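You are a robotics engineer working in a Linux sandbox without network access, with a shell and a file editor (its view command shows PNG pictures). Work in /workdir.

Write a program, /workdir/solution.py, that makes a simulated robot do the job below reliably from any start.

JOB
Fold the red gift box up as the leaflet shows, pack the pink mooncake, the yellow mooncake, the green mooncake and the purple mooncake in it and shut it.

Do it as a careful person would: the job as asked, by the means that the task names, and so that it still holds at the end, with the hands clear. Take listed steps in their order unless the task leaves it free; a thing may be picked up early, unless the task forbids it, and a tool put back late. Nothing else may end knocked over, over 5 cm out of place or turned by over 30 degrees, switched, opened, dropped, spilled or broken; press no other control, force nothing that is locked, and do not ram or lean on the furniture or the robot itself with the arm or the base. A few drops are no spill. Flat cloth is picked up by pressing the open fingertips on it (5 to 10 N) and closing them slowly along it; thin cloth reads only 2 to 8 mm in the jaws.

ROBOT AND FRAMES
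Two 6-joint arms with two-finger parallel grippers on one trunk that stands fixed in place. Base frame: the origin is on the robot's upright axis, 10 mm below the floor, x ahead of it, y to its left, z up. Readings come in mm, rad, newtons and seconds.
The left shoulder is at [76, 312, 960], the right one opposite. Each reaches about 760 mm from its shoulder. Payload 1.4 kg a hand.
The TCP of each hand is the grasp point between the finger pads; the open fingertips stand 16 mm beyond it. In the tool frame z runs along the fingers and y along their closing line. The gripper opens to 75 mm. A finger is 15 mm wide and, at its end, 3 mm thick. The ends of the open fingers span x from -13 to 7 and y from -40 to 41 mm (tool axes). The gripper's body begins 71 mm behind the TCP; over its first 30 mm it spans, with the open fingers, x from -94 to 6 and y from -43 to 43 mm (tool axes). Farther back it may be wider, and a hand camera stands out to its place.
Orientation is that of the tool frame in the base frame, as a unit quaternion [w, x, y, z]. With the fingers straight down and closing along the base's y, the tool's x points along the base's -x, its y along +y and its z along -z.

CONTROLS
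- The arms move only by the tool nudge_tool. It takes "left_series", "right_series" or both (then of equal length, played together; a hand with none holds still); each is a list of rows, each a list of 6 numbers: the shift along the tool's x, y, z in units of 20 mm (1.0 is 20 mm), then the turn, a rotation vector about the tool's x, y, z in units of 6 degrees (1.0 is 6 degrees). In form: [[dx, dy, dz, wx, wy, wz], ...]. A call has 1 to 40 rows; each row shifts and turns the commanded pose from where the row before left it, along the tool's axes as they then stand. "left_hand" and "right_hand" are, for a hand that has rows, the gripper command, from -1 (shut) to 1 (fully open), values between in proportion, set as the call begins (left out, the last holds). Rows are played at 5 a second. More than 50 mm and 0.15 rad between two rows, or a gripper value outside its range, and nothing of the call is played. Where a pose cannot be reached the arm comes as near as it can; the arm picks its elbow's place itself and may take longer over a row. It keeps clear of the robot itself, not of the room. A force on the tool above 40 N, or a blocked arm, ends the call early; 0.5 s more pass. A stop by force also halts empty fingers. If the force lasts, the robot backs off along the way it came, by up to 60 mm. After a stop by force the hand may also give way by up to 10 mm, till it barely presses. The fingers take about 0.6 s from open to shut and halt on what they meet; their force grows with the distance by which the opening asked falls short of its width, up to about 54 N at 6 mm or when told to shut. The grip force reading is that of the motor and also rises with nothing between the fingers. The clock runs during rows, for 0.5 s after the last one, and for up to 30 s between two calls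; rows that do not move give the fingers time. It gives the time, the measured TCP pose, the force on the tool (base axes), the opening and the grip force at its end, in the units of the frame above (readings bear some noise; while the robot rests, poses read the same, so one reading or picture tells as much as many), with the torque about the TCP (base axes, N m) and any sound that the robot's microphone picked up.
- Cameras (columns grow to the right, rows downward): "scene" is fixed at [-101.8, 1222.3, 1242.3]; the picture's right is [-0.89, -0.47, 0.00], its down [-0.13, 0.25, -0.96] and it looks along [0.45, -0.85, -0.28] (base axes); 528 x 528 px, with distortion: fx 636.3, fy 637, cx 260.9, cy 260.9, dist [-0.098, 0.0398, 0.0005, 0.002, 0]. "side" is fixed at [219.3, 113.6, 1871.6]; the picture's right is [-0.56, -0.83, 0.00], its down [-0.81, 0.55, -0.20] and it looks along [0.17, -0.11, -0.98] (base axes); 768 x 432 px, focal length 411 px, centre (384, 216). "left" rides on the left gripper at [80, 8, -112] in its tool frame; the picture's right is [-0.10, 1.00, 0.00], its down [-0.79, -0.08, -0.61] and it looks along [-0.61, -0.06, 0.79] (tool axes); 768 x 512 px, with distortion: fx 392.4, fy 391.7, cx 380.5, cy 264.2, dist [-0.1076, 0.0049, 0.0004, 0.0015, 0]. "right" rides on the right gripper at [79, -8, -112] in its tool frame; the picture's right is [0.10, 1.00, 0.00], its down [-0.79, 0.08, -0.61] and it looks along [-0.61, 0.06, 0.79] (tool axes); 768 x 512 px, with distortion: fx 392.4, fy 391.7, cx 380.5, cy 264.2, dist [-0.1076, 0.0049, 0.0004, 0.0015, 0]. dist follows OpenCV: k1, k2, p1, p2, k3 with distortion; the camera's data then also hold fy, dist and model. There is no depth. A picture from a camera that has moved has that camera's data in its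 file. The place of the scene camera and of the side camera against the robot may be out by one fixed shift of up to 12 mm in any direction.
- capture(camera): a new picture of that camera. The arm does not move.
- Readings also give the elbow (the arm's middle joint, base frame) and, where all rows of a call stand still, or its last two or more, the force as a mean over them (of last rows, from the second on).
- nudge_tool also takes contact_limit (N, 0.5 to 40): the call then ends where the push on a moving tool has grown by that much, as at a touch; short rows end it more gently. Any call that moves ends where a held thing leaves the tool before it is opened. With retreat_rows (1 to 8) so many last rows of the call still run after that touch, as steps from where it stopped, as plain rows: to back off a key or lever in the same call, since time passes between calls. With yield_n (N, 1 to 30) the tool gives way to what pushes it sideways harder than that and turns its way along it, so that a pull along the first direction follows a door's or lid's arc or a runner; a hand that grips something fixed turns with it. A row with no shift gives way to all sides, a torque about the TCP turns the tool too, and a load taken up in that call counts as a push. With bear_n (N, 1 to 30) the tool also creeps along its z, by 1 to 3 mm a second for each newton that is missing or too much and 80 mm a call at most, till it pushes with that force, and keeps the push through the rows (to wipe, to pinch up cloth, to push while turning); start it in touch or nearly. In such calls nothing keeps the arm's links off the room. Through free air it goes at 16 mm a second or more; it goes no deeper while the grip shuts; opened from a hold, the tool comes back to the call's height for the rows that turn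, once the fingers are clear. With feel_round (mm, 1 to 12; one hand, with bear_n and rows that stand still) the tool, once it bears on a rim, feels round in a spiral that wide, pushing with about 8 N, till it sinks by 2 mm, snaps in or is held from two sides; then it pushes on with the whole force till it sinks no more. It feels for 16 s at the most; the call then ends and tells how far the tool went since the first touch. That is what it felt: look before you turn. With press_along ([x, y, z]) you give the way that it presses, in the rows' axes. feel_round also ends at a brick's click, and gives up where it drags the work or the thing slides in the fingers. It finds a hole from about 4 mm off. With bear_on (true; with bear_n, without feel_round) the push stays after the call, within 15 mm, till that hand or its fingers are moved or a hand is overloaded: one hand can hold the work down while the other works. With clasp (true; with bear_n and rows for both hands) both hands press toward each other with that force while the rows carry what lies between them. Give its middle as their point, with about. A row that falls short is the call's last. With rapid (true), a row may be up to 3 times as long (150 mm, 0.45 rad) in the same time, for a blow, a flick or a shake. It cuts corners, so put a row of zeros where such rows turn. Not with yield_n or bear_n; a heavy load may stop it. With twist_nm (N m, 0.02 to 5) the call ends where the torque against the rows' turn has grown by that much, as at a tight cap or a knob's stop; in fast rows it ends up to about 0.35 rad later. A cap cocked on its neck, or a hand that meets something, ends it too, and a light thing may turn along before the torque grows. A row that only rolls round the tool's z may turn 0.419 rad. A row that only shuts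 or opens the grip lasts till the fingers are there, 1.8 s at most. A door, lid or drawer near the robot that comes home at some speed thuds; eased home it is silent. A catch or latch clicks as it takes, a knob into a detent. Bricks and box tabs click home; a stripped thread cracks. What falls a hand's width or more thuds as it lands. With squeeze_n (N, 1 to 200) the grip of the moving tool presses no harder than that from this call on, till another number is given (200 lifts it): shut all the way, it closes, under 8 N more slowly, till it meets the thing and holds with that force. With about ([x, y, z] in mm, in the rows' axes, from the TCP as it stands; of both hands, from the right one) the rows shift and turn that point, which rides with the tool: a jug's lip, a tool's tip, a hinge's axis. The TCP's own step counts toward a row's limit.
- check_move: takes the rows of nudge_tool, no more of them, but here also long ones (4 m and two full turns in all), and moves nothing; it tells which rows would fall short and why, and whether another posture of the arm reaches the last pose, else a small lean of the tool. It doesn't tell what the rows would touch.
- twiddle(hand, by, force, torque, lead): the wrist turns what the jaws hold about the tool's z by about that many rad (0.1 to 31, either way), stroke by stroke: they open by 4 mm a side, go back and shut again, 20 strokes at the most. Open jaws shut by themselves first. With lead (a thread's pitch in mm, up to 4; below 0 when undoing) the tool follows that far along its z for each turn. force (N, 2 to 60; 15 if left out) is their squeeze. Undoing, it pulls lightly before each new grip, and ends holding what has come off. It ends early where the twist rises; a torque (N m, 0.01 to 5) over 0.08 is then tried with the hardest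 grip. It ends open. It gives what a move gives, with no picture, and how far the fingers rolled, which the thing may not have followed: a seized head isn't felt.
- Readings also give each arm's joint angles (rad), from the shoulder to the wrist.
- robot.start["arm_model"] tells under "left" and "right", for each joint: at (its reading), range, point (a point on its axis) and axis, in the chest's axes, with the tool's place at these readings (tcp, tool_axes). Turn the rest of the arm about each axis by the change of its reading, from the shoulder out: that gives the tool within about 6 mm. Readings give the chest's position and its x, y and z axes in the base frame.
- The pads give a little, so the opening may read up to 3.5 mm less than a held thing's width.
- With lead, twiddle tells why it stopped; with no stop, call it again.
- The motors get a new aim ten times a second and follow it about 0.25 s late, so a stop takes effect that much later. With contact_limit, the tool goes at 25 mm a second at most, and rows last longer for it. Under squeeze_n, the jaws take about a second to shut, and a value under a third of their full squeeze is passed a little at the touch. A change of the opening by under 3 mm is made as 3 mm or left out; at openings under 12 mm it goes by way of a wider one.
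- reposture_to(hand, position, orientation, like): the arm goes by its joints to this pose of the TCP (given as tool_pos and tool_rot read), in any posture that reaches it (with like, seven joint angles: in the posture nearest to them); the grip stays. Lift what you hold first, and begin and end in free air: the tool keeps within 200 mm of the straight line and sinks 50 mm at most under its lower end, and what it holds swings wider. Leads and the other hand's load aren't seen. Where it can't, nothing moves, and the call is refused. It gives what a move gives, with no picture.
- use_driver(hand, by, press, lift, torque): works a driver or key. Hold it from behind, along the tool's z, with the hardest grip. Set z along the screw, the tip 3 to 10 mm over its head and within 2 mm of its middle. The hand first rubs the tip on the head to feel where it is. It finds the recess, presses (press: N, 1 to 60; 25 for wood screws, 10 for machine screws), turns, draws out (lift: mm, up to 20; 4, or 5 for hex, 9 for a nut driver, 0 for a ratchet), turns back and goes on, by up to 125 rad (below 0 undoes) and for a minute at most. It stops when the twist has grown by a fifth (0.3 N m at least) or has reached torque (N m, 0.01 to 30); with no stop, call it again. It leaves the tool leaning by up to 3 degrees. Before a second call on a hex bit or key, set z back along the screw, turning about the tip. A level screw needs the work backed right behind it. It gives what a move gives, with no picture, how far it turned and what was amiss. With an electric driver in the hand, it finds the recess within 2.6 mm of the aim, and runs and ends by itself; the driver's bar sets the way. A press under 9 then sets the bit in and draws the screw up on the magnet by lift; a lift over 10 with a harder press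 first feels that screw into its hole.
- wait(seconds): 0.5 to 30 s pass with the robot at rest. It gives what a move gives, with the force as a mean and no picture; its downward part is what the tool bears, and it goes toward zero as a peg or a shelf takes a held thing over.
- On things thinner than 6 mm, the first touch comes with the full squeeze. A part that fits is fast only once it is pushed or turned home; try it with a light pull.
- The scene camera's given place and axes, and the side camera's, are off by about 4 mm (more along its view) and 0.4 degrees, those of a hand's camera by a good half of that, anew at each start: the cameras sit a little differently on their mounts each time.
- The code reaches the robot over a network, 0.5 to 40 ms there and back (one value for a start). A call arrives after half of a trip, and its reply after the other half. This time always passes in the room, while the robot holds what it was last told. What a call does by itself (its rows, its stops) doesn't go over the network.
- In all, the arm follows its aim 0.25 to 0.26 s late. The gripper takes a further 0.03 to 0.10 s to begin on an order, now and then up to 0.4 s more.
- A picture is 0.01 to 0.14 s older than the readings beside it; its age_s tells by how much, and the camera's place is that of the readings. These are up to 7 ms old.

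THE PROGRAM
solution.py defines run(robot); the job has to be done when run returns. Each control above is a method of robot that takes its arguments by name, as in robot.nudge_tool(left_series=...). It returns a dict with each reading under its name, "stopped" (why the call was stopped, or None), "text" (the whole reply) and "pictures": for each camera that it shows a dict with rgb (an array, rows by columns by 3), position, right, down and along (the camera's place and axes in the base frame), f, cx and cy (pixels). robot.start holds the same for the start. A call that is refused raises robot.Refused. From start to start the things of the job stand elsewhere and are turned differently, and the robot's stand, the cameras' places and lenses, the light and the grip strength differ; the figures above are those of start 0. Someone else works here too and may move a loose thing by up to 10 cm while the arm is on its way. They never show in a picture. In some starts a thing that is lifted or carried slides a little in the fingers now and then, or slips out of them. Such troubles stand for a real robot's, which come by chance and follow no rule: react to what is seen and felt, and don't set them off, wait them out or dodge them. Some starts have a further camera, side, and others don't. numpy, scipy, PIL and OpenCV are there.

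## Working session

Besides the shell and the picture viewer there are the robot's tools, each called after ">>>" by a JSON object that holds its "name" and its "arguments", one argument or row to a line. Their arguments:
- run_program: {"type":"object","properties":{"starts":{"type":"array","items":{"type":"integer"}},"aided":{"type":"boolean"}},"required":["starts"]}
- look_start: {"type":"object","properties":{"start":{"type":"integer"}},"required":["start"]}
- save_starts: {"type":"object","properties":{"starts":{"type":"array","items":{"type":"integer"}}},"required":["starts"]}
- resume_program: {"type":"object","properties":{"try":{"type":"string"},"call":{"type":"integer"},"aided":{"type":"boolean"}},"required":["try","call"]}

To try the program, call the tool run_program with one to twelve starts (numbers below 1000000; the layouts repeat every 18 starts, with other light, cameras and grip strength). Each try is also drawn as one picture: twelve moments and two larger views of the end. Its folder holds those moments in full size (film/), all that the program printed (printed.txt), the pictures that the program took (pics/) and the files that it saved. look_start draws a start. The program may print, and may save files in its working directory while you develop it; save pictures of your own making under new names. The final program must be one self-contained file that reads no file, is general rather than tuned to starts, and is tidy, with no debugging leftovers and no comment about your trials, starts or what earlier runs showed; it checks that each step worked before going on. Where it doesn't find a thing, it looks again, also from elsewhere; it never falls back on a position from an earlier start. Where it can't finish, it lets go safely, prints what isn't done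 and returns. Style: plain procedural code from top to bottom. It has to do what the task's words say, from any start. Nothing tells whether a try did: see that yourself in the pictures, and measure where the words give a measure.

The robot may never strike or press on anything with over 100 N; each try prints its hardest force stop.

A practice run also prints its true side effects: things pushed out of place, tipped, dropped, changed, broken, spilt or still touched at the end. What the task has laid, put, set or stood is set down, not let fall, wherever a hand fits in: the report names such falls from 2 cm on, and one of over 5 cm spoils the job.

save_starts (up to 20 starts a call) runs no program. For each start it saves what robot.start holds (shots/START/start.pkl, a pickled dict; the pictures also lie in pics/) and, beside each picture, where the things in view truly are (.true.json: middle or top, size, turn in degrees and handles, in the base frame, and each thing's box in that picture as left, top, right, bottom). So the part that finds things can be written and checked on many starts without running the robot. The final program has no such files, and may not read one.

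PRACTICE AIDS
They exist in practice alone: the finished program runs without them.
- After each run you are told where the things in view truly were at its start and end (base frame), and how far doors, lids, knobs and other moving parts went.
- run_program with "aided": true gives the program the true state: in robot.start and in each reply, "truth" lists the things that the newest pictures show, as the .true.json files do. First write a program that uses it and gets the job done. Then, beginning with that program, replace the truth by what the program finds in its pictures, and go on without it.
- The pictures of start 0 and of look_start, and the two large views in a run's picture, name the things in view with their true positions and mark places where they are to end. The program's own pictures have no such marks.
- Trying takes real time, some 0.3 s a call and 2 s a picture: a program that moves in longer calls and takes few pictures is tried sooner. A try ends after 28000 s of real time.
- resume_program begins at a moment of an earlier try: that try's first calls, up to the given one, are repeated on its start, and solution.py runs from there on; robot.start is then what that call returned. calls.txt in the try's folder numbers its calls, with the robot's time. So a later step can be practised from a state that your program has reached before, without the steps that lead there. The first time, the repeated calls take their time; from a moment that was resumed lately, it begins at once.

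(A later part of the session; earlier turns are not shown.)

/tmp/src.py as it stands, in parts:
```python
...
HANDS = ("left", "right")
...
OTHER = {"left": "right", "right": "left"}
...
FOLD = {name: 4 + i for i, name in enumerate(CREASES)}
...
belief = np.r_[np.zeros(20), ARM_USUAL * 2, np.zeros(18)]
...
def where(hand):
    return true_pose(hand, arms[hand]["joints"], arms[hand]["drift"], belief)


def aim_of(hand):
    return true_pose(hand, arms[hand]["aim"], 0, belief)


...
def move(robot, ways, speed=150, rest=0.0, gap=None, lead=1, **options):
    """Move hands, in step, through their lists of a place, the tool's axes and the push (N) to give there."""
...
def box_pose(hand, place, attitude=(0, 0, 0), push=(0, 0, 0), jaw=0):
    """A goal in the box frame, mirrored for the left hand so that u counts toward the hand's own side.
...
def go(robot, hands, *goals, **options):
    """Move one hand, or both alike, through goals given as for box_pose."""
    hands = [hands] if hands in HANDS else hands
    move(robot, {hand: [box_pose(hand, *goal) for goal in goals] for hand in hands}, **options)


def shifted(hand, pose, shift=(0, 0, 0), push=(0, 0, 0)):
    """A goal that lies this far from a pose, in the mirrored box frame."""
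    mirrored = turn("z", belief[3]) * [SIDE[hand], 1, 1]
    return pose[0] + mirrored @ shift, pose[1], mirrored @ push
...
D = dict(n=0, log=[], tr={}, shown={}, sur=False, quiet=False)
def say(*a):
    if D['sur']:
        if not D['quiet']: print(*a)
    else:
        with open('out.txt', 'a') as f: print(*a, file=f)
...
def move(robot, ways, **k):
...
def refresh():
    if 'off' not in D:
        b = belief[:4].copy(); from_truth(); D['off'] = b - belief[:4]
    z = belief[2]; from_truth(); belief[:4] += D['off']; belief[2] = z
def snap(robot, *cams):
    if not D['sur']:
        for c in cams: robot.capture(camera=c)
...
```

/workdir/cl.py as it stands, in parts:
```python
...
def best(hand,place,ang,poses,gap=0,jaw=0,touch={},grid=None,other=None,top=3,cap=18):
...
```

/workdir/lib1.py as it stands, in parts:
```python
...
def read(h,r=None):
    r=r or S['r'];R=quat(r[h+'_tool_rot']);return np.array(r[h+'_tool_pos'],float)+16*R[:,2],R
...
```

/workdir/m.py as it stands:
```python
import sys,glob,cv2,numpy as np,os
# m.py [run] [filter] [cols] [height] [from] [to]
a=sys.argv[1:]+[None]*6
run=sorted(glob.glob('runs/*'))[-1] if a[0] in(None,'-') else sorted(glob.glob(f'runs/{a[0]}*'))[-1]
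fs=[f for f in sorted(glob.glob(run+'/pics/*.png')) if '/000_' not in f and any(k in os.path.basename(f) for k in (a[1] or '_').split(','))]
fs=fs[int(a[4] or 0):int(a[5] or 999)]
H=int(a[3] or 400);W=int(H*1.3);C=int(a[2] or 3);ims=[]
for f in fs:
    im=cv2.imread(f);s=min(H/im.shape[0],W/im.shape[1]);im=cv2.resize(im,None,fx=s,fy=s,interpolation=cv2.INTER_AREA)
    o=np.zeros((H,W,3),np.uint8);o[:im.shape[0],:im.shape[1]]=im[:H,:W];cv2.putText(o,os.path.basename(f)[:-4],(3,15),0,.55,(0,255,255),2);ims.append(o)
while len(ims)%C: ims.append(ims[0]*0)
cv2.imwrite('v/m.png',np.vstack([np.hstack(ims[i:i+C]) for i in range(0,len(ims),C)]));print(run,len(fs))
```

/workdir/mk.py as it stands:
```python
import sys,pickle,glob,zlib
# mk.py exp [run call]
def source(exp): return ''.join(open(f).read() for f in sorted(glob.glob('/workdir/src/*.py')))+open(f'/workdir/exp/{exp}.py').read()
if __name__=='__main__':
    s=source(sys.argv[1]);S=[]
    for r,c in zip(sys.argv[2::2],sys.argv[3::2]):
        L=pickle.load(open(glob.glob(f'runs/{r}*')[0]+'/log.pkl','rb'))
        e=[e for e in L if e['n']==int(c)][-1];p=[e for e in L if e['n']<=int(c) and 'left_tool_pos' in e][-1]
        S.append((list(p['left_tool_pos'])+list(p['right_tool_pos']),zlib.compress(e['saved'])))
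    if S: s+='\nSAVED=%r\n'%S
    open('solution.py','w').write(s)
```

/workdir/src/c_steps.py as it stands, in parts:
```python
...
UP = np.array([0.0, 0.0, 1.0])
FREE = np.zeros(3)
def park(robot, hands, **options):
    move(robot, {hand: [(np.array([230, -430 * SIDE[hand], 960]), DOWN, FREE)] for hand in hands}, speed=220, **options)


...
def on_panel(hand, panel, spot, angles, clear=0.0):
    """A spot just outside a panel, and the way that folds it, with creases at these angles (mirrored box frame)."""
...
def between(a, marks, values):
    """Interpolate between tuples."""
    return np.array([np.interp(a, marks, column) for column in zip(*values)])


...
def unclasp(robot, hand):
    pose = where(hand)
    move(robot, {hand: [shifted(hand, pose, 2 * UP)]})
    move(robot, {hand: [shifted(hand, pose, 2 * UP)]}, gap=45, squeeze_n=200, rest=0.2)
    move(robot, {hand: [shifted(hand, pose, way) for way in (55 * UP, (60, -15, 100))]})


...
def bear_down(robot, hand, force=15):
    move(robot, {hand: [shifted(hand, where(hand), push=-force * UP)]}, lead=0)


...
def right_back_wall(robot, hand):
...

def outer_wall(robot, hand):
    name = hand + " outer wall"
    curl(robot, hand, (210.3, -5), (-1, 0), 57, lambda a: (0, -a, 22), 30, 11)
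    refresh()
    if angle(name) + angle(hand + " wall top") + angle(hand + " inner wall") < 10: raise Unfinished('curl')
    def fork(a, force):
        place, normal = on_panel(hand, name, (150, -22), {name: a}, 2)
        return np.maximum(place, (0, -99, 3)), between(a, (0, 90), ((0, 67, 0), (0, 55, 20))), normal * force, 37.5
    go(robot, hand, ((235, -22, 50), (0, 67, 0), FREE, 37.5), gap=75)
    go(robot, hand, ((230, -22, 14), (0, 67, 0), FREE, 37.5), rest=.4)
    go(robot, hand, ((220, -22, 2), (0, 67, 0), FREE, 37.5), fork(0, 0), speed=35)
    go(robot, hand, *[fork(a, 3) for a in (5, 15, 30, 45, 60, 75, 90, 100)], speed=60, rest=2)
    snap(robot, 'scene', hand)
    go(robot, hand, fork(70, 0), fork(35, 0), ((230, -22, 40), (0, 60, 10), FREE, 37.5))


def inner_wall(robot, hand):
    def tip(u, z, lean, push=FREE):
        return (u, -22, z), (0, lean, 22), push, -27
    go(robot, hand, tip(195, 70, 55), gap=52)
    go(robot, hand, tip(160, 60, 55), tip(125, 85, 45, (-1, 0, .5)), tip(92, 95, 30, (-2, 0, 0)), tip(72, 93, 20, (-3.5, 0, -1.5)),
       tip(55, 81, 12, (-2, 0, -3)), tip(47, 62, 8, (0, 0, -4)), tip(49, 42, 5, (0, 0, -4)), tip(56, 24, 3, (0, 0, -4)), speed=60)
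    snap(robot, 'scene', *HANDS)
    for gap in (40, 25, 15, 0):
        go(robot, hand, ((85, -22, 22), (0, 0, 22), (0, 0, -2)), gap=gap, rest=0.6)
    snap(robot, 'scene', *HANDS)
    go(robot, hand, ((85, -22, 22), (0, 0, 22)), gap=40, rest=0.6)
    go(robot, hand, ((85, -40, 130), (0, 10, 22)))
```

>>> {"name": "resume_program", "arguments": {
  "try": "041_start2",
  "call": 161,
  "aided": true
}}

```text
start 2: the program ran to its end; ended at 341 s after 26 calls; force stops 0; side effects: giftbox front is still touched; giftbox lid is still touched; picture: runs/044_start2/film.png
truly, at the start (base frame, mm): red gift box middle [308.0, 19.0, 747.0], turned -83.0 degrees; pink mooncake middle [507.0, -232.0, 758.0], turned -104.0 degrees; red gift box inside top [312.0, 19.0, 749.0], turned -83.0 degrees; yellow mooncake middle [612.0, -121.0, 758.0], turned -147.0 degrees; green mooncake middle [393.0, 332.0, 758.0], turned -173.0 degrees; purple mooncake middle [520.0, 343.0, 758.0], turned 131.0 degrees; red gift box right wall top middle [326.0, -130.0, 747.0], turned to 0.0 degrees (shut 90.0, open 0.0); red gift box right outer wall middle [322.0, -98.0, 747.0], turned to 0.0 degrees (shut 90.0, open 0.0); red gift box right inner wall middle [330.0, -161.0, 747.0], turned to 0.0 degrees (shut 90.0, open 0.0); red gift box left inner wall middle [285.0, 199.0, 747.0], turned to 0.0 degrees (shut 90.0, open 0.0); red gift box left wall top middle [289.0, 168.0, 747.0], turned to 0.0 degrees (shut 90.0, open 0.0); red gift box right front ear middle [231.0, -105.0, 747.0], turned to -0.0 degrees (shut 90.0, open 0.0); red gift box left back ear middle [385.0, 143.0, 747.0], turned to 0.0 degrees (shut 90.0, open 0.0); red gift box left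 outer wall middle [293.0, 136.0, 747.0], turned to 0.0 degrees (shut 90.0, open 0.0); red gift box right back ear middle [413.0, -82.0, 747.0], turned to 0.0 degrees (shut 90.0, open 0.0); red gift box front wall middle [216.0, 7.0, 747.0], turned to 0.0 degrees (shut 90.0, open 0.0)
truly, at the end (base frame, mm): red gift box middle [414.0, 22.0, 747.0], turned -90.0 degrees; pink mooncake middle [507.0, -232.0, 758.0], turned -104.0 degrees; red gift box inside top [418.0, 22.0, 749.0], turned -90.0 degrees; yellow mooncake middle [612.0, -121.0, 758.0], turned -147.0 degrees; green mooncake middle [393.0, 332.0, 758.0], turned -173.0 degrees; purple mooncake middle [520.0, 343.0, 758.0], turned 131.0 degrees; red gift box right wall top middle [413.0, -128.0, 747.0], turned to -0.1 degrees (shut 90.0, open 0.0); red gift box right inner wall middle [413.0, -159.0, 749.0], turned to 3.1 degrees (shut 90.0, open 0.0); red gift box right outer wall middle [414.0, -95.0, 747.0], turned to 0.0 degrees (shut 90.0, open 0.0); red gift box front wall middle [350.0, 23.0, 776.0], turned to 89.2 degrees (shut 90.0, open 0.0); red gift box left front ear middle [344.0, 135.0, 775.0], turned to -12.4 degrees (shut 90.0, open 0.0); red gift box right front ear middle [377.0, -70.0, 776.0], turned to 74.0 degrees (shut 90.0, open 0.0); red gift box right back ear middle [455.0, -79.0, 776.0], turned to 54.9 degrees (shut 90.0, open 0.0); red gift box left outer wall middle [415.0, 140.0, 747.0], turned to 0.2 degrees (shut 90.0, open 0.0); red gift box left wall top middle [415.0, 172.0, 748.0], turned to 0.1 degrees (shut 90.0, open 0.0); red gift box right lid wing middle [477.0, -76.0, 870.0], turned to 0.0 degrees (shut 90.0, open 0.0)
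truly, parts that move: red gift box right wall top turns from 90 (shut) to 0 (open) degrees: 0 at the start, -0.1 to 9.8 on the way, -0.1 at the end; red gift box right outer wall turns from 90 (shut) to 0 (open) degrees: 0 at the start, -0.1 to 0.2 on the way, 0 at the end; red gift box right inner wall turns from 90 (shut) to 0 (open) degrees: 0 at the start, 0 to 19 on the way, 3.1 at the end; red gift box left inner wall turns from 90 (shut) to 0 (open) degrees: 0 at the start, 0 to 0 on the way, 0 at the end; red gift box left wall top turns from 90 (shut) to 0 (open) degrees: 0 at the start, 0 to 0.1 on the way, 0.1 at the end; red gift box right front ear turns from 90 (shut) to 0 (open) degrees: -0 at the start, -12.7 to 102.2 on the way, 74 at the end; red gift box left back ear turns from 90 (shut) to 0 (open) degrees: 0 at the start, -22.2 to 0 on the way, -22.2 at the end; red gift box left outer wall turns from 90 (shut) to 0 (open) degrees: 0 at the start, 0 to 0.2 on the way, 0.2 at the end
```

```bash
cd /workdir && ./o - | cut -c1-150 | tail -24
```

```text
166 bear_do l(45 -63 26)e(2 -2 -2)F(-2 1 15)g2.6/27  
167 ear r(215 113 80)e(2 -2 -7)F(-1 -4 0)  
168 ear r(122 112 23)e(-1 -3 -6)F(0 5 -1)  
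169 ear r(81 24 22)e(-1 -1 -2)F(1 2 -1) RBE=100 
170 ear r(120 43 21)e(-2 10 1)F(-1 -2 1) RBE=55 
171 ear r(180 43 41)e(-1 3 -2)F(-1 -1 0)  
172 ear r(215 -102 80)e(-2 1 -1)F(1 2 -1)  
173 ear r(122 -102 23)e(0 -5 0)F(5 -1 4)  
174 ear r(81 -23 21)e(0 -2 -1)F(1 2 -2) RFE=102 
175 ear r(120 -43 21)e(-1 4 -1)F(-1 -2 1) RFE=56 
176 ear r(180 -43 41)e(-1 6 -2)F(-1 0 -1)  
177 curl r(178 -5 14)e(-1 1 0)F(0 1 1)  
178 curl r(179 -6 -1)e(0 0 2)F(1 -2 4)  
179 curl r(178 -6 1)e(1 -5 -4)F(-3 2 14)  
180 curl r(178 -6 1)e(0 -3 -3)F(0 0 14)  
181 curl r(178 -6 1)e(-1 -3 -3)F(0 0 19)  
182 curl r(178 -6 1)e(-2 -3 -3)F(2 0 18)g62.0/12  
183 curl r(172 -6 4)e(3 -3 -3)F(4 0 19)g62.0/11 RIW=3 RWT=3 
184 curl r(171 -6 8)e(2 -2 -4)F(5 1 19)g61.8/10 RIW=7 RWT=6 
185 curl r(170 -6 12)e(1 -1 -5)F(4 1 19)g61.6/9 RIW=10 RWT=10 
186 curl r(168 -6 16)e(2 0 -6)F(5 2 19)g57.6/7 RFE=66 RIW=19 
187 curl r(165 -10 9)e(0 0 0)F(0 0 0)g32.4/0 RFE=74 RIW=3 RWT=0 
UNFINISHED stopped in row 4 (right hand): the held thing left the tool; the commanded pose is now the measured one
END t=341 BW=88 FW=89 GM=393,332,758/-173 L=5 LBE=-22 LFE=-12 LLW=16 PM=507,-232,758/-104 PM=520,343,758/131 RBE=55 RFE=74 RGB=414,22,747/-90 RIW=3 TF
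```

```bash
cd /workdir && python3 - <<'E'
s=open('src/c_steps.py').read()
i=s.index('def outer_wall(');j=s.index('def inner_wall')
s=s[:i]+'''def outer_wall(robot, hand):
    name, other = hand + " outer wall", OTHER[hand]
    def face(a, force):
        place, normal = on_panel(hand, name, (183, -22), {name: a}, 3)
        return place, (0, 55, np.interp(a, (30, 90), (0, 15))), normal * force
    held = where(other)
    go(robot, hand, ((235, -22, 60), (0, 52, 0)), gap=0)
    move(robot, {other: [shifted(other, held, 42 * UP)]}, speed=80)
    go(robot, hand, ((232, -22, 12), (0, 52, 0)), speed=60, rest=0.2)
    say([t['centre'] for n, t in D['tr'].items() if 'inner' in n])
    go(robot, hand, ((222, -22, 5), (0, 52, 0)), ((186, -22, 5), (0, 52, 0)), speed=40)
    snap(robot, 'scene', hand)
    move(robot, {other: [shifted(other, held, 2 * UP)], hand: [box_pose(hand, *face(12, 1))]}, speed=40)
    bear_down(robot, other)
    go(robot, hand, *[face(a, 1.8) for a in (25, 45, 65, 85, 100)], speed=70, rest=2)
    snap(robot, 'scene', hand)
    go(robot, hand, face(70, 0), face(35, 0), ((225, -22, 50), (0, 55, 0)), ((225, -22, 120), (0, 55, 0)), speed=100)


'''+s[j:]
s=s.replace("tip(195, 70, 55), gap=52)","tip(215, 110, 55), tip(200, 70, 55), gap=52)")
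open('src/c_steps.py','w').write(s)
E
cat > exp/h2.py <<'E'
def main(robot):
    h='right';o='left'
    refresh()
    outer_wall(robot,h);refresh()
    right_back_wall(robot,h);refresh()
    D['split']=('inner_wall',)
    inner_wall(robot,h);unclasp(robot,o);park(robot,HANDS);snap(robot,'side')
E
python3 mk.py h2 044 176
```

```text
(no output)
```

>>> {"name": "resume_program", "arguments": {
  "try": "044_start2",
  "call": 176,
  "aided": true
}}

```text
start 2: the program ran to its end; ended at 375 s after 42 calls; force stops 0; side effects: none; picture: runs/045_start2/film.png
truly, at the start (base frame, mm): red gift box middle [308.0, 19.0, 747.0], turned -83.0 degrees; pink mooncake middle [507.0, -232.0, 758.0], turned -104.0 degrees; red gift box inside top [312.0, 19.0, 749.0], turned -83.0 degrees; yellow mooncake middle [612.0, -121.0, 758.0], turned -147.0 degrees; green mooncake middle [393.0, 332.0, 758.0], turned -173.0 degrees; purple mooncake middle [520.0, 343.0, 758.0], turned 131.0 degrees; red gift box right wall top middle [326.0, -130.0, 747.0], turned to 0.0 degrees (shut 90.0, open 0.0); red gift box right outer wall middle [322.0, -98.0, 747.0], turned to 0.0 degrees (shut 90.0, open 0.0); red gift box right inner wall middle [330.0, -161.0, 747.0], turned to 0.0 degrees (shut 90.0, open 0.0); red gift box left inner wall middle [285.0, 199.0, 747.0], turned to 0.0 degrees (shut 90.0, open 0.0); red gift box left wall top middle [289.0, 168.0, 747.0], turned to 0.0 degrees (shut 90.0, open 0.0); red gift box right front ear middle [231.0, -105.0, 747.0], turned to -0.0 degrees (shut 90.0, open 0.0); red gift box left back ear middle [385.0, 143.0, 747.0], turned to 0.0 degrees (shut 90.0, open 0.0); red gift box left outer wall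 middle [293.0, 136.0, 747.0], turned to 0.0 degrees (shut 90.0, open 0.0); red gift box right back ear middle [413.0, -82.0, 747.0], turned to 0.0 degrees (shut 90.0, open 0.0); red gift box front wall middle [216.0, 7.0, 747.0], turned to 0.0 degrees (shut 90.0, open 0.0)
truly, at the end (base frame, mm): red gift box middle [412.0, 31.0, 747.0], turned -90.0 degrees; pink mooncake middle [507.0, -232.0, 758.0], turned -104.0 degrees; red gift box inside top [416.0, 31.0, 749.0], turned -90.0 degrees; yellow mooncake middle [612.0, -121.0, 758.0], turned -147.0 degrees; green mooncake middle [393.0, 332.0, 758.0], turned -173.0 degrees; purple mooncake middle [520.0, 343.0, 758.0], turned 131.0 degrees; red gift box left inner wall middle [414.0, 212.0, 748.0], turned to 0.0 degrees (shut 90.0, open 0.0); red gift box left front ear middle [342.0, 144.0, 775.0], turned to -12.4 degrees (shut 90.0, open 0.0); red gift box left wall top middle [414.0, 180.0, 748.0], turned to 0.1 degrees (shut 90.0, open 0.0); red gift box left lid wing middle [468.0, 128.0, 869.0], turned to 16.0 degrees (shut 90.0, open 0.0); red gift box right inner wall middle [411.0, -143.0, 770.0], turned to -0.4 degrees (shut 90.0, open 0.0); red gift box left outer wall middle [413.0, 148.0, 748.0], turned to 0.4 degrees (shut 90.0, open 0.0); red gift box right wall top middle [411.0, -118.0, 750.0], turned to 40.2 degrees (shut 90.0, open 0.0); red gift box right front ear middle [364.0, -76.0, 776.0], turned to 39.2 degrees (shut 90.0, open 0.0); red gift box left back ear middle [488.0, 142.0, 775.0], turned to -20.6 degrees (shut 90.0, open 0.0)
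truly, parts that move: red gift box right wall top turns from 90 (shut) to 0 (open) degrees: 0 at the start, 0 to 57.5 on the way, 40.2 at the end; red gift box right outer wall turns from 90 (shut) to 0 (open) degrees: 0 at the start, 0 to 6.6 on the way, 0 at the end; red gift box right inner wall turns from 90 (shut) to 0 (open) degrees: 0 at the start, -0.9 to 9.3 on the way, -0.4 at the end; red gift box left inner wall turns from 90 (shut) to 0 (open) degrees: 0 at the start, 0 to 0 on the way, 0 at the end; red gift box left wall top turns from 90 (shut) to 0 (open) degrees: 0 at the start, 0 to 0.1 on the way, 0.1 at the end; red gift box right front ear turns from 90 (shut) to 0 (open) degrees: -0 at the start, -12.7 to 102.2 on the way, 39.2 at the end; red gift box left back ear turns from 90 (shut) to 0 (open) degrees: 0 at the start, -22.2 to 0 on the way, -20.6 at the end; red gift box left outer wall turns from 90 (shut) to 0 (open) degrees: 0 at the start, 0 to 0.4 on the way, 0.4 at the end
```

```bash
cd /workdir && ./o - | cut -c1-130 | head -16; python3 m.py - "" 2 330
```

```text
== runs/045_start2
177 outer_w r(235 -22 60)e(-2 4 -1)F(-1 1 0) BW=88 FW=89 GM=393,332,758/-173 L=5 LBE=-22 LFE=-12 LLW=16 PM=507,-232,758/-104 PM=52
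178 outer_w l(46 -67 65)e(4 2 -2)F(0 0 -1)g2.6/27 BW=86 FW=72 RGB=412,30,767/-90t16 
179 outer_w r(232 -22 12)e(0 1 0)F(0 0 2)  
[[411.0, -152.0, 767.0], [411.0, 212.0, 770.0]]
180 outer_w r(186 -22 5)e(4 -1 -4)F(2 2 -2) RGB=410,33,767/-90t16 
183 outer_w l(46 -67 25)e(6 -1 1)F(2 -2 5)g2.6/27 r(182 -22 18)e(3 -1 -6)F(0 1 -2) FW=89 RGB=413,31,747/-90 RIW=9 ROW=6 RWT=10 
184 bear_do l(52 -69 26)e(2 -1 -2)F(1 1 14)g2.6/27  
185 outer_w r(75 -22 95)e(-5 -2 0)F(1 0 1) RIW=-1 ROW=0 RWT=28 
188 outer_w r(225 -22 120)e(-1 2 -2)F(-2 0 -1) RWT=25 
189 right_b r(45 101 106)e(0 -6 -7)F(0 2 -1)  
190 right_b r(45 51 112)e(0 0 -1)F(0 5 -1) BW=92 FW=91 L=9 RGB=412,30,750/-90t2 
191 right_b r(200 70 150)e(-2 3 1)F(0 -1 -2) FW=89 L=7 RGB=413,30,747/-90 
192 move r(230 -22 88)e(-5 -14 -1)F(1 1 -1)g52.4/0 RWT=28 
193 move r(215 -22 48)e(0 -4 -1)F(0 0 1)g52.4/0  
194 move r(175 -22 38)e(0 -3 -1)F(0 0 1)g52.4/0  
runs/045_start2 11
```

```bash
cd /workdir && cat m.py; ls runs/045_start2/pics
```

```text
import sys,glob,cv2,numpy as np,os
# m.py [run] [filter] [cols] [height] [from] [to]
a=sys.argv[1:]+[None]*6
run=sorted(glob.glob('runs/*'))[-1] if a[0] in(None,'-') else sorted(glob.glob(f'runs/{a[0]}*'))[-1]
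fs=[f for f in sorted(glob.glob(run+'/pics/*.png')) if '/000_' not in f and any(k in os.path.basename(f) for k in (a[1] or '_').split(','))]
fs=fs[int(a[4] or 0):int(a[5] or 999)]
H=int(a[3] or 400);W=int(H*1.3);C=int(a[2] or 3);ims=[]
for f in fs:
    im=cv2.imread(f);s=min(H/im.shape[0],W/im.shape[1]);im=cv2.resize(im,None,fx=s,fy=s,interpolation=cv2.INTER_AREA)
    o=np.zeros((H,W,3),np.uint8);o[:im.shape[0],:im.shape[1]]=im[:H,:W];cv2.putText(o,os.path.basename(f)[:-4],(3,15),0,.55,(0,255,255),2);ims.append(o)
while len(ims)%C: ims.append(ims[0]*0)
cv2.imwrite('v/m.png',np.vstack([np.hstack(ims[i:i+C]) for i in range(0,len(ims),C)]));print(run,len(fs))
223_scene.json
223_scene.png
224_right.json
224_right.png
228_scene.json
228_scene.png
229_right.json
229_right.png
245_scene.json
245_scene.png
246_left.json
246_left.png
247_right.json
247_right.png
252_scene.json
252_scene.png
253_left.json
253_left.png
254_right.json
254_right.png
261_side.json
261_side.png
```

```bash
cd /workdir && python3 m.py - "" 2 330 0 4
```

```text
runs/045_start2 4
```

View /workdir/v/m.png

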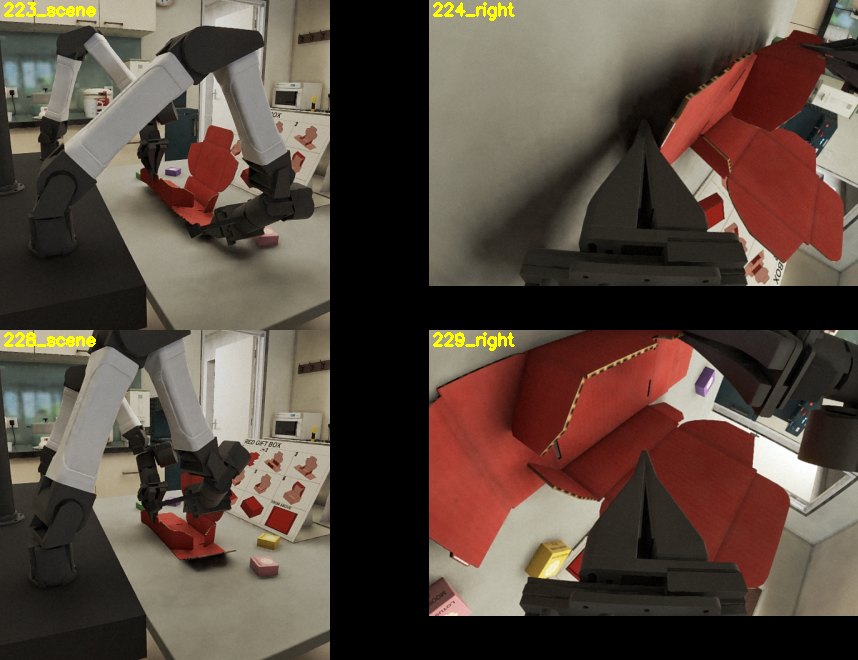

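```bash
cd /workdir
python3 - <<'E'
s=open('src/c_steps.py').read()
i=s.index('def outer_wall(');j=s.index('def inner_wall')
s=s[:i]+'''def outer_wall(robot, hand):
    name, other = hand + " outer wall", OTHER[hand]
    def fork(a, force):
        place, normal = on_panel(hand, name, (142, -22), {name: a}, 2)
        return np.maximum(place, (0, -99, 6)), between(a, (0, 90), ((0, 67, 0), (0, 55, 20))), normal * force, 37.5
    held = aim_of(other)
    go(robot, hand, ((235, -22, 60), (0, 67, 0), FREE, 37.5), gap=75)
    move(robot, {other: [shifted(other, held, 42 * UP)]}, speed=80)
    go(robot, hand, ((226, -22, 14), (0, 67, 0), FREE, 37.5), speed=60, rest=0.2)
    go(robot, hand, ((218, -22, 6), (0, 67, 0), FREE, 37.5), fork(0, 0), speed=50)
    move(robot, {other: [shifted(other, held)], hand: [box_pose(hand, *fork(10, 1))]}, speed=40)
    bear_down(robot, other)
    go(robot, hand, *[fork(a, 3) for a in (15, 30, 45, 60, 75, 90, 100)], speed=60, rest=2)
    snap(robot, 'scene', hand)
    go(robot, hand, fork(70, 0), fork(35, 0), *[((230, -22, z), (0, 60, 10), FREE, 37.5) for z in (40, 90)], speed=100)


'''+s[j:]
open('src/c_steps.py','w').write(s)
E
python3 mk.py h2 044 176
```

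```text
(no output)
```

>>> {"name": "resume_program", "arguments": {
  "try": "044_start2",
  "call": 176,
  "aided": true
}}

```text
start 2: the program ran to its end; ended at 376 s after 40 calls; force stops 0; side effects: none; picture: runs/046_start2/film.png
truly, at the start (base frame, mm): red gift box middle [308.0, 19.0, 747.0], turned -83.0 degrees; pink mooncake middle [507.0, -232.0, 758.0], turned -104.0 degrees; red gift box inside top [312.0, 19.0, 749.0], turned -83.0 degrees; yellow mooncake middle [612.0, -121.0, 758.0], turned -147.0 degrees; green mooncake middle [393.0, 332.0, 758.0], turned -173.0 degrees; purple mooncake middle [520.0, 343.0, 758.0], turned 131.0 degrees; red gift box right wall top middle [326.0, -130.0, 747.0], turned to 0.0 degrees (shut 90.0, open 0.0); red gift box right outer wall middle [322.0, -98.0, 747.0], turned to 0.0 degrees (shut 90.0, open 0.0); red gift box right inner wall middle [330.0, -161.0, 747.0], turned to 0.0 degrees (shut 90.0, open 0.0); red gift box left inner wall middle [285.0, 199.0, 747.0], turned to 0.0 degrees (shut 90.0, open 0.0); red gift box left wall top middle [289.0, 168.0, 747.0], turned to 0.0 degrees (shut 90.0, open 0.0); red gift box right front ear middle [231.0, -105.0, 747.0], turned to -0.0 degrees (shut 90.0, open 0.0); red gift box left back ear middle [385.0, 143.0, 747.0], turned to 0.0 degrees (shut 90.0, open 0.0); red gift box left outer wall middle [293.0, 136.0, 747.0], turned to 0.0 degrees (shut 90.0, open 0.0); red gift box right back ear middle [413.0, -82.0, 747.0], turned to 0.0 degrees (shut 90.0, open 0.0); red gift box front wall middle [216.0, 7.0, 747.0], turned to 0.0 degrees (shut 90.0, open 0.0)
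truly, at the end (base frame, mm): red gift box middle [422.0, 43.0, 747.0], turned -89.0 degrees; pink mooncake middle [517.0, -216.0, 758.0], turned -120.0 degrees; red gift box inside top [426.0, 43.0, 749.0], turned -89.0 degrees; yellow mooncake middle [612.0, -121.0, 758.0], turned -147.0 degrees; green mooncake middle [393.0, 332.0, 758.0], turned -173.0 degrees; purple mooncake middle [520.0, 343.0, 758.0], turned 131.0 degrees; red gift box left front ear middle [348.0, 154.0, 775.0], turned to -12.4 degrees (shut 90.0, open 0.0); red gift box left inner wall middle [418.0, 225.0, 748.0], turned to 0.0 degrees (shut 90.0, open 0.0); red gift box left wall top middle [419.0, 193.0, 748.0], turned to 0.1 degrees (shut 90.0, open 0.0); red gift box left lid wing middle [469.0, 142.0, 868.0], turned to 16.0 degrees (shut 90.0, open 0.0); red gift box left outer wall middle [419.0, 160.0, 748.0], turned to 0.6 degrees (shut 90.0, open 0.0); red gift box right inner wall middle [426.0, -138.0, 754.0], turned to 0.7 degrees (shut 90.0, open 0.0); red gift box left back ear middle [492.0, 157.0, 775.0], turned to -18.2 degrees (shut 90.0, open 0.0); red gift box right front ear middle [376.0, -66.0, 776.0], turned to 36.9 degrees (shut 90.0, open 0.0); red gift box right wall top middle [425.0, -107.0, 748.0], turned to 9.4 degrees (shut 90.0, open 0.0); red gift box tuck flap middle [466.0, 44.0, 954.0], turned to -0.0 degrees (shut 90.0, open 0.0)
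truly, parts that move: red gift box right wall top turns from 90 (shut) to 0 (open) degrees: 0 at the start, 0 to 25.2 on the way, 9.4 at the end; red gift box right outer wall turns from 90 (shut) to 0 (open) degrees: 0 at the start, 0 to 14.7 on the way, 0.1 at the end; red gift box right inner wall turns from 90 (shut) to 0 (open) degrees: 0 at the start, 0 to 6.4 on the way, 0.7 at the end; red gift box left inner wall turns from 90 (shut) to 0 (open) degrees: 0 at the start, 0 to 0 on the way, 0 at the end; red gift box left wall top turns from 90 (shut) to 0 (open) degrees: 0 at the start, 0 to 0.1 on the way, 0.1 at the end; red gift box right front ear turns from 90 (shut) to 0 (open) degrees: -0 at the start, -0 to 64.2 on the way, 36.9 at the end; red gift box left back ear turns from 90 (shut) to 0 (open) degrees: 0 at the start, -22.1 to 0 on the way, -18.2 at the end; red gift box left outer wall turns from 90 (shut) to 0 (open) degrees: 0 at the start, 0 to 1.5 on the way, 0.6 at the end
```

```bash
cd /workdir && ./o - | cut -c1-150 | tail -n +3; python3 m.py - "" 3 300 0 9
```

```text
178 outer_w l(44 -65 68)e(2 1 -1)F(0 0 0)g2.6/27 FW=71 RGB=412,23,771/-90t17 
179 outer_w r(211 -22 49)e(0 0 0)F(1 0 1)  
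180 outer_w r(127 -22 41)e(7 1 -6)F(4 2 -2) BW=86 FW=72 PM=517,-216,758/-120 RGB=409,38,768/-88t17 ROW=4 
181 outer_w l(44 -65 26)e(6 2 1)F(2 -1 3)g2.6/27 r(126 -22 43)e(2 1 -3)F(2 3 -3) FW=88 RGB=420,30,749/-89t1 RIW=6 ROW=7 RWT=7 
182 bear_do l(50 -63 27)e(3 -1 -3)F(0 1 12)g2.6/28  
183 outer_w r(60 -22 85)e(38 12 -37)F(13 1 -2) FW=84 RFE=59 RGB=425,44,750/-88t1 ROW=15 RWT=25 
186 outer_w r(211 -22 122)e(0 2 -2)F(-1 0 -1) BW=83 FW=87 LBE=-18 RFE=56 RGB=424,41,747/-89 RIW=1 ROW=1 RWT=9 
187 right_b r(45 105 105)e(-3 -6 -10)F(0 3 0)  
188 right_b r(45 51 112)e(0 0 -1)F(0 6 -1) BW=93 FW=90 L=10 RGB=424,41,751/-89t3 
189 right_b r(200 70 150)e(-1 1 1)F(0 -1 -1) BW=91 FW=87 L=7 RGB=424,41,747/-89 
190 move r(230 -22 88)e(-3 -9 -2)F(1 2 -1)g51.6/0  
191 move r(215 -22 48)e(0 -3 -2)F(0 0 1)g51.6/0  
192 move r(175 -22 38)e(0 -2 -1)F(0 1 1)g51.6/0  
193 move r(144 -22 66)e(-6 1 6)F(0 1 -2)g51.6/0  
194 move r(115 -22 81)e(-12 1 7)F(1 -1 -2)g51.6/0  
195 move r(97 -22 84)e(-17 -5 2)F(1 -3 0)g51.6/0  
196 move r(82 -22 75)e(-10 -8 -6)F(2 -1 0)g51.6/0  
197 move r(74 -22 58)e(1 -7 0)F(1 -2 5)g51.6/0 RFE=64 
198 move r(76 -22 40)e(6 -6 -10)F(1 0 1)g51.6/0 RFE=35 
199 move r(83 -22 23)e(8 -10 -11)F(0 0 1)g51.6/0 RFE=18 
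203 inner_w r(85 -22 22)e(4 -3 -4)F(2 -2 0)g39.6/0 RFE=30 
204 inner_w r(85 -22 22)e(4 -3 -4)F(2 -2 1)g24.6/0 RFE=33 
205 inner_w r(85 -22 22)e(5 -3 -4)F(3 -2 1)g14.6/0 RFE=36 
206 inner_w r(85 -22 22)e(5 -3 -4)F(2 0 0)  
210 inner_w r(85 -22 22)e(5 -3 -4)F(2 -2 1)g40.0/0 RFE=29 
211 inner_w r(85 -40 130)e(-2 3 1)F(0 0 0)g40.0/0 RFE=37 
212 unclasp l(46 -70 24)e(-1 0 0)F(-1 2 -1)g2.4/23  
213 unclasp l(46 -70 24)e(3 -3 -1)F(-1 0 -1)g44.8/0  
214 unclasp l(106 -85 122)e(-1 6 1)F(0 1 0)g44.8/0  
END t=0 BW=91 FW=87 GM=393,332,758/-173 L=7 LBE=-18 LFE=-12 LLW=16 LOW=1 PM=517,-216,758/-120 PM=520,343,758/131 RBE=55 RFE=37 RGB=422,43,747/-89 RIW=
runs/046_start2 9
```

```bash
cd /workdir
sed -i 's/on_panel(hand, name, (142, -22), {name: a}, 2)/on_panel(hand, name, (158, -22), {name: a}, 2)/' src/c_steps.py
sed -i "s/    outer_wall(robot,h);refresh()/    D['split']=('outer_wall',);outer_wall(robot,h);refresh()\n    if angle(h+' outer wall')<30: return/" exp/h2.py
python3 mk.py h2 044 176
```

```text
(no output)
```

>>> {"name": "resume_program", "arguments": {
  "try": "044_start2",
  "call": 176,
  "aided": true
}}

```text
start 2: the program ran to its end; ended at 346 s after 20 calls; force stops 0; side effects: giftbox front is still touched; picture: runs/047_start2/film.png
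truly, at the start (base frame, mm): red gift box middle [308.0, 19.0, 747.0], turned -83.0 degrees; pink mooncake middle [507.0, -232.0, 758.0], turned -104.0 degrees; red gift box inside top [312.0, 19.0, 749.0], turned -83.0 degrees; yellow mooncake middle [612.0, -121.0, 758.0], turned -147.0 degrees; green mooncake middle [393.0, 332.0, 758.0], turned -173.0 degrees; purple mooncake middle [520.0, 343.0, 758.0], turned 131.0 degrees; red gift box right wall top middle [326.0, -130.0, 747.0], turned to 0.0 degrees (shut 90.0, open 0.0); red gift box right outer wall middle [322.0, -98.0, 747.0], turned to 0.0 degrees (shut 90.0, open 0.0); red gift box right inner wall middle [330.0, -161.0, 747.0], turned to 0.0 degrees (shut 90.0, open 0.0); red gift box left inner wall middle [285.0, 199.0, 747.0], turned to 0.0 degrees (shut 90.0, open 0.0); red gift box left wall top middle [289.0, 168.0, 747.0], turned to 0.0 degrees (shut 90.0, open 0.0); red gift box right front ear middle [231.0, -105.0, 747.0], turned to -0.0 degrees (shut 90.0, open 0.0); red gift box left back ear middle [385.0, 143.0, 747.0], turned to 0.0 degrees (shut 90.0, open 0.0); red gift box left outer wall middle [293.0, 136.0, 747.0], turned to 0.0 degrees (shut 90.0, open 0.0); red gift box right back ear middle [413.0, -82.0, 747.0], turned to 0.0 degrees (shut 90.0, open 0.0); red gift box front wall middle [216.0, 7.0, 747.0], turned to 0.0 degrees (shut 90.0, open 0.0)
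truly, at the end (base frame, mm): red gift box middle [419.0, 35.0, 747.0], turned -90.0 degrees; pink mooncake middle [516.0, -216.0, 758.0], turned -119.0 degrees; red gift box inside top [423.0, 35.0, 749.0], turned -90.0 degrees; yellow mooncake middle [612.0, -121.0, 758.0], turned -147.0 degrees; green mooncake middle [393.0, 332.0, 758.0], turned -173.0 degrees; purple mooncake middle [520.0, 343.0, 758.0], turned 131.0 degrees; red gift box front wall middle [353.0, 35.0, 776.0], turned to 87.9 degrees (shut 90.0, open 0.0); red gift box left front ear middle [347.0, 147.0, 775.0], turned to -13.0 degrees (shut 90.0, open 0.0); red gift box left outer wall middle [418.0, 153.0, 748.0], turned to 0.5 degrees (shut 90.0, open 0.0); red gift box left wall top middle [418.0, 185.0, 748.0], turned to 0.1 degrees (shut 90.0, open 0.0); red gift box right inner wall middle [419.0, -140.0, 768.0], turned to -0.8 degrees (shut 90.0, open 0.0); red gift box back wall middle [486.0, 35.0, 776.0], turned to 84.0 degrees (shut 90.0, open 0.0); red gift box left inner wall middle [418.0, 217.0, 748.0], turned to 0.0 degrees (shut 90.0, open 0.0); red gift box right front ear middle [378.0, -66.0, 776.0], turned to 56.0 degrees (shut 90.0, open 0.0); red gift box left back ear middle [493.0, 148.0, 774.0], turned to -16.5 degrees (shut 90.0, open 0.0); red gift box right wall top middle [419.0, -114.0, 750.0], turned to 36.9 degrees (shut 90.0, open 0.0)
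truly, parts that move: red gift box right wall top turns from 90 (shut) to 0 (open) degrees: 0 at the start, 0 to 78.9 on the way, 36.9 at the end; red gift box right outer wall turns from 90 (shut) to 0 (open) degrees: 0 at the start, 0 to 12 on the way, -0 at the end; red gift box right inner wall turns from 90 (shut) to 0 (open) degrees: 0 at the start, -0.8 to 10 on the way, -0.8 at the end; red gift box left inner wall turns from 90 (shut) to 0 (open) degrees: 0 at the start, 0 to 0 on the way, 0 at the end; red gift box left wall top turns from 90 (shut) to 0 (open) degrees: 0 at the start, 0 to 0.1 on the way, 0.1 at the end; red gift box right front ear turns from 90 (shut) to 0 (open) degrees: -0 at the start, -0 to 57.5 on the way, 56 at the end; red gift box left back ear turns from 90 (shut) to 0 (open) degrees: 0 at the start, -22.1 to 0 on the way, -16.5 at the end; red gift box left outer wall turns from 90 (shut) to 0 (open) degrees: 0 at the start, 0 to 4.4 on the way, 0.5 at the end
```

```bash
cd /workdir && ./o - | cut -c1-150 | tail -n +3; python3 m.py - "" 3 300 0 9
```

```text
178 outer_w l(44 -65 68)e(2 1 -1)F(-1 0 0)g2.6/27 FW=71 RGB=412,23,771/-90t17 
179 outer_w r(211 -22 49)e(0 0 -1)F(0 0 1)  
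180 move r(203 -22 41)e(0 -1 0)F(1 0 1)  
181 move r(143 -22 41)e(3 -3 -3)F(2 2 -1) PM=516,-216,758/-119 RGB=411,29,770/-90t18 ROW=2 
182 outer_w l(44 -65 26)e(3 1 1)F(1 0 2)g2.6/27 r(142 -22 46)e(1 1 -1)F(2 3 -2) FW=88 L=8 RGB=417,25,749/-90t1 RIW=6 ROW=7 RWT=7 
183 bear_do l(47 -64 27)e(3 -1 -3)F(-1 0 11)g2.6/27  
184 move r(140 -22 51)e(1 0 -4)F(2 3 -5) RWT=10 
185 move r(133 -22 68)e(4 0 -11)F(3 3 -7) FW=87 LOW=3 RGB=417,24,752/-90t3 ROW=10 
186 move r(121 -22 82)e(11 4 -18)F(6 2 -7) LOW=4 RWT=14 
187 move r(106 -22 93)e(21 6 -27)F(9 4 -7) RGB=420,26,754/-89t4 ROW=12 RWT=18 
188 move r(88 -22 99)e(19 7 -23)F(3 3 -3) LOW=0 RGB=419,35,747/-90 RIW=10 ROW=8 RWT=79 
189 move r(69 -22 101)e(-8 -5 6)F(-1 2 -2) L=5 RIW=0 ROW=0 RWT=45 
190 move r(57 -22 101)e(-7 -5 2)F(2 -2 0)  
193 move r(94 -22 98)e(0 1 -1)F(1 -2 0)  
194 move r(129 -22 73)e(-1 6 -1)F(-1 -2 0)  
195 move r(211 -22 72)e(-2 3 1)F(0 -1 1) BW=84 RWT=37 
196 move r(211 -22 122)e(-1 2 -1)F(0 0 -1) LBE=-16 
END t=346 BW=84 FW=88 GM=393,332,758/-173 L=5 LBE=-16 LFE=-13 LLW=16 PM=516,-216,758/-119 PM=520,343,758/131 RBE=55 RFE=56 RGB=419,35,747/-90 RIW=-1 R
runs/047_start2 2
```

```bash
cd /workdir; cat cl.py; cat sim.py
```

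```text
"""clearance checks for design"""
import numpy as np,glob,itertools
from scipy.spatial import ConvexHull
exec(''.join(open(f).read() for f in sorted(glob.glob('/workdir/src/[a-y]*.py'))))
belief[20:]=0;np.set_printoptions(precision=2,suppress=True,linewidth=170)
def _pts(o):
    o=np.array(o,float);e=np.vstack([np.linspace(a,b,int(np.linalg.norm(b-a)/5)+2) for a,b in zip(o,np.roll(o,1,0))])
    g=np.array([(u,v) for u in np.arange(o[:,0].min(),o[:,0].max(),9) for v in np.arange(o[:,1].min(),o[:,1].max(),9) if cv2.pointPolygonTest(np.float32(o),(u,v),True)>3]).reshape(-1,2)
    p=np.vstack([e,g]);return np.c_[p,np.zeros(len(p))]
PT={n:_pts(p[3]) for n,p in PANELS.items()}
def slab(L): return np.array([(x,y,z) for z,x0,x1,t in L for x in(x0,x1) for y in(0,t)],float)
FING=[slab([(-12,-15,6,4.5),(-28,-32,6,8)]),slab([(-28,-32,6,8),(-38,-45,6,12)]),slab([(-38,-45,6,12),(-61,-95,6,22),(-70,-95,6,24)])]
BODY=[corners((-95,6),(-45,45),(-71,-105)),corners((-78,-10),(-34,34),(-100,-182)),corners((70,102),(-16,16),(-126,-156)),corners((-10,80),(-6,6),(-140,-155))]
EQ=lambda v:np.unique(ConvexHull(v).equations.round(4),axis=0)
FE=[EQ(v) for v in FING];BE=[EQ(v) for v in BODY]
ZT=[999]
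def sh(n): return ''.join(w[0] for w in n.split()).upper()
def cloud(ang,skip=()):
    if isinstance(ang,list): c=[cloud(a) for a in ang];return np.vstack([x[0] for x in c]),np.concatenate([x[1] for x in c])
    st=belief.copy()
    for n in CREASES: st[FOLD[n]]=ang.get(sh(n),0)
    if 'T' in ang: st[TILT]=ang['T']
    F=panel_frames(st);N=[n for n in F if sh(n) not in skip]
    return np.vstack([PT[n]@F[n][0].T+F[n][1] for n in N]),np.concatenate([[sh(n)]*len(PT[n]) for n in N])
def spheres(hand,p,R):
    q=inverse(hand,p,R)[0];W=p+R@[-44,0,-182.3];B=turn('z',SIDE[hand]*np.degrees(q[0]));pit=q[1]+q[2]+q[3]-np.pi
    f=B@[np.cos(pit),0,-np.sin(pit)];u=B@[np.sin(pit),0,np.cos(pit)];J4=W+74*u
    E=np.array([60,-300*SIDE[hand],960])+B@[20+264*np.sin(q[1]),0,264*np.cos(q[1])]
    return np.array([W,W+45*f,W+45*f+40*u,J4,J4*.8+E*.2,J4*.6+E*.4]),np.array([38,40,36,48,42,42])
def verts(hand,goal,gap):
    p,R,_=box_pose(hand,*goal);V=np.vstack([(v+[0,gap/2,0])*[1,s,1] for v in FING for s in(1,-1)]+BODY);return V@R.T+p
def dense(hand,goal,gap):
    p,R,_=box_pose(hand,*goal);P=[]
    for v in [(v+[0,gap/2,0])*[1,s,1] for v in FING for s in(1,-1)]+BODY:
        P+=[np.linspace(a,b,5) for a,b in itertools.combinations(v,2)]
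    c,r=spheres(hand,p,R);d=np.array([x for x in itertools.product((-1,0,1),repeat=3) if any(x)]);d=d/np.linalg.norm(d,axis=1)[:,None]
    return np.vstack([np.unique(np.vstack(P).round(),axis=0)@R.T+p]+[a+b*d for a,b in zip(c,r)])
def clear(hand,goal,C,gap=0,bonus={},touch={}):
    """min clearance (mm), what, reach margin. touch: extra allowance for fingers only"""
    p,R,_=box_pose(hand,*goal);P,N=C;L=(P-p)@R;A=np.c_[L[:,0],abs(L[:,1])-gap/2,L[:,2]]
    df=np.min([(A@e[:,:3].T+e[:,3]).max(1) for e in FE],0)
    for k,b in touch.items(): df=df+b*(N==k)*(P[:,2]<belief[2]+ZT[0])
    c,r=spheres(hand,p,R);ds=[df]+[(L@e[:,:3].T+e[:,3]).max(1) for e in BE]+[(np.linalg.norm(P[:,None]-c,axis=2)-r).min(1)]
    o=[(d.min(),k+'~'+N[d.argmin()]) for d,k in zip(ds,('fing','body','neck','cam','stalk','wrist'))]
    V=verts(hand,goal,gap);o.append((V[np.r_[8:24,32:len(V)],2].min()-belief[2]+4,'table'))
    def chest(V,r=0): return (np.maximum(V[:,0]-155,V[:,2]-878)-r).min()
    def post(V,r=0): return (np.hypot(V[:,0]-70,abs(V[:,1])-300)-60-r).min()
    o.append((min(chest(V),chest(c,r),post(V),post(c,r))-10,'chest'))
    return (*min(o),joints_for(hand,p,R)[1])
def best(hand,place,ang,poses,gap=0,jaw=0,touch={},grid=None,other=None,top=3,cap=18):
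    grid=grid or (range(-60,151,15),range(-20,71,10),range(-30,61,10));S={a:(99,'') for a in itertools.product(*grid)}
    for ps in poses:
        belief[:4]=ps[0],ps[1],740,ps[2];C=cloud(ang)
        if other: d=dense(OTHER[hand],*other);C=np.vstack([C[0],d]),np.r_[C[1],['hand']*len(d)]
        for a in list(S):
            g=(place,a,FREE,jaw);m=joints_for(hand,*box_pose(hand,*g))[1]
            if m<0: del S[a];continue
            d,w,m=clear(hand,g,C,gap,touch=touch);S[a]=min(S[a],(round(d),w),(round(m*150),'reach'))
            if S[a][0]<-15: del S[a]
    return sorted(S.items(),key=lambda x:-x[1][0])[:top]
def path(hand,items,poses,gap=0,touch={},other=None):
    for g,ang in items:
        r=[]
        for ps in poses:
            belief[:4]=ps[0],ps[1],740,ps[2];C=cloud(ang)
            if other: d=dense(OTHER[hand],*other);C=np.vstack([C[0],d]),np.r_[C[1],['hand']*len(d)]
            r.append(clear(hand,g,C,gap,touch=touch))
        print(np.round(g[0]),np.round(g[1]),'%.0f %s'%min(r)[:2],'m%.2f'%min(x[2] for x in r))
import sys,numpy as np,pickle,mujoco
from mk import source
import sur
def sim(exp,quiet=False,every=0,par={},**k):
    G={'__name__':'sol'};src=source(exp);open('/tmp/src.py','w').write(src);exec(compile(src,'/tmp/src.py','exec'),G);G.update(par)
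    k={**G.get('SETUP',{}),**k};r=sur.Sur(**k);r.every=every
    G['D'].update(sur=True,quiet=quiet);G['belief'][20:]=0;G['covariance'][20:62,20:62]*=1e-4
    for n in('PLAY','FLEX','SAG'): G[n][:]=0
    G['run'](r);return r,G
if __name__=='__main__':
    k=eval('dict(%s)'%(sys.argv[2] if len(sys.argv)>2 else ''));views=k.pop('views',((235,25),));sel=k.pop('sel',slice(-24,None));size=k.pop('size',290);fl=k.pop('fl',2.4)
    r,G=sim(sys.argv[1],**k);r.sheet('v/s.png',views,sel=r.film[sel],size=size,cols=1740//size,fl=fl)
```

```bash
cd /workdir && cat > t.py <<'E'
from cl import *
poses=[(412,20,-90),(412,-20,-90)]
oth=(((45,-64,26),(90,36,0)),3)
for end,k in (('back','RBE'),('front','RFE')):
  for a in (90,125,160):
    ang=dict(FW=90,BW=90,L=5,LLW=18,RLW=18,RBE=90,RFE=-12);ang[k]=a
    belief[:20]=0;belief[FOLD['front wall']]=belief[FOLD['back wall']]=90
    pl=on_panel('right',f'right {end} ear',(128,83 if end=='back' else -83),{f'right {end} ear':a},6)[0]
    print(end,a,pl.round(),best('right',pl,ang,poses,touch={k:10},other=oth,grid=(range(-30,121,15),range(10,71,10),range(-10,51,10)),top=5))
E
time python3 t.py
```

```text
back 90 [91. 21. 20.] [((-15, 50, 30), (16, 'fing~RBE')), ((-30, 40, 40), (15, 'fing~RBE')), ((-30, 40, 30), (14, 'body~RLW')), ((0, 50, 40), (14, 'body~RIW')), ((-15, 40, 40), (13, 'body~RLW'))]
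back 125 [66. 25. 20.] [((90, 30, 30), (12, 'fing~RBE')), ((90, 40, 30), (11, 'body~RFE')), ((105, 30, 30), (10, 'body~FW')), ((120, 30, 20), (10, 'body~FW')), ((120, 40, 20), (10, 'body~RLW'))]
back 160 [47. 44. 20.] [((120, 40, 30), (10, 'body~RLW')), ((105, 30, 30), (8, 'body~RLW')), ((120, 50, 30), (8, 'body~RLW')), ((105, 40, 30), (7, 'body~RLW')), ((75, 40, 40), (6, 'body~L'))]
front 90 [ 91. -21.  20.] [((-15, 50, 20), (19, 'fing~RBE')), ((-15, 50, 30), (18, 'fing~RFE')), ((0, 50, 30), (18, 'fing~RFE')), ((-30, 40, 20), (17, 'fing~RFE')), ((-15, 40, 30), (17, 'fing~RFE'))]
front 125 [ 66. -25.  20.] [((75, 50, 10), (14, 'fing~RFE')), ((90, 50, 0), (13, 'fing~RFE')), ((-15, 50, 30), (11, 'fing~FW')), ((-30, 40, 20), (10, 'fing~RBE')), ((-30, 50, 30), (10, 'fing~FW'))]
front 160 [ 47. -44.  20.] [((0, 10, 10), (5, 'wrist~TF')), ((0, 20, 10), (5, 'fing~FW')), ((0, 30, 10), (5, 'fing~FW')), ((0, 40, 10), (5, 'fing~FW')), ((0, 50, 10), (5, 'fing~FW'))]
real	0m13.342s
user	0m13.391s
sys	0m0.068s
```

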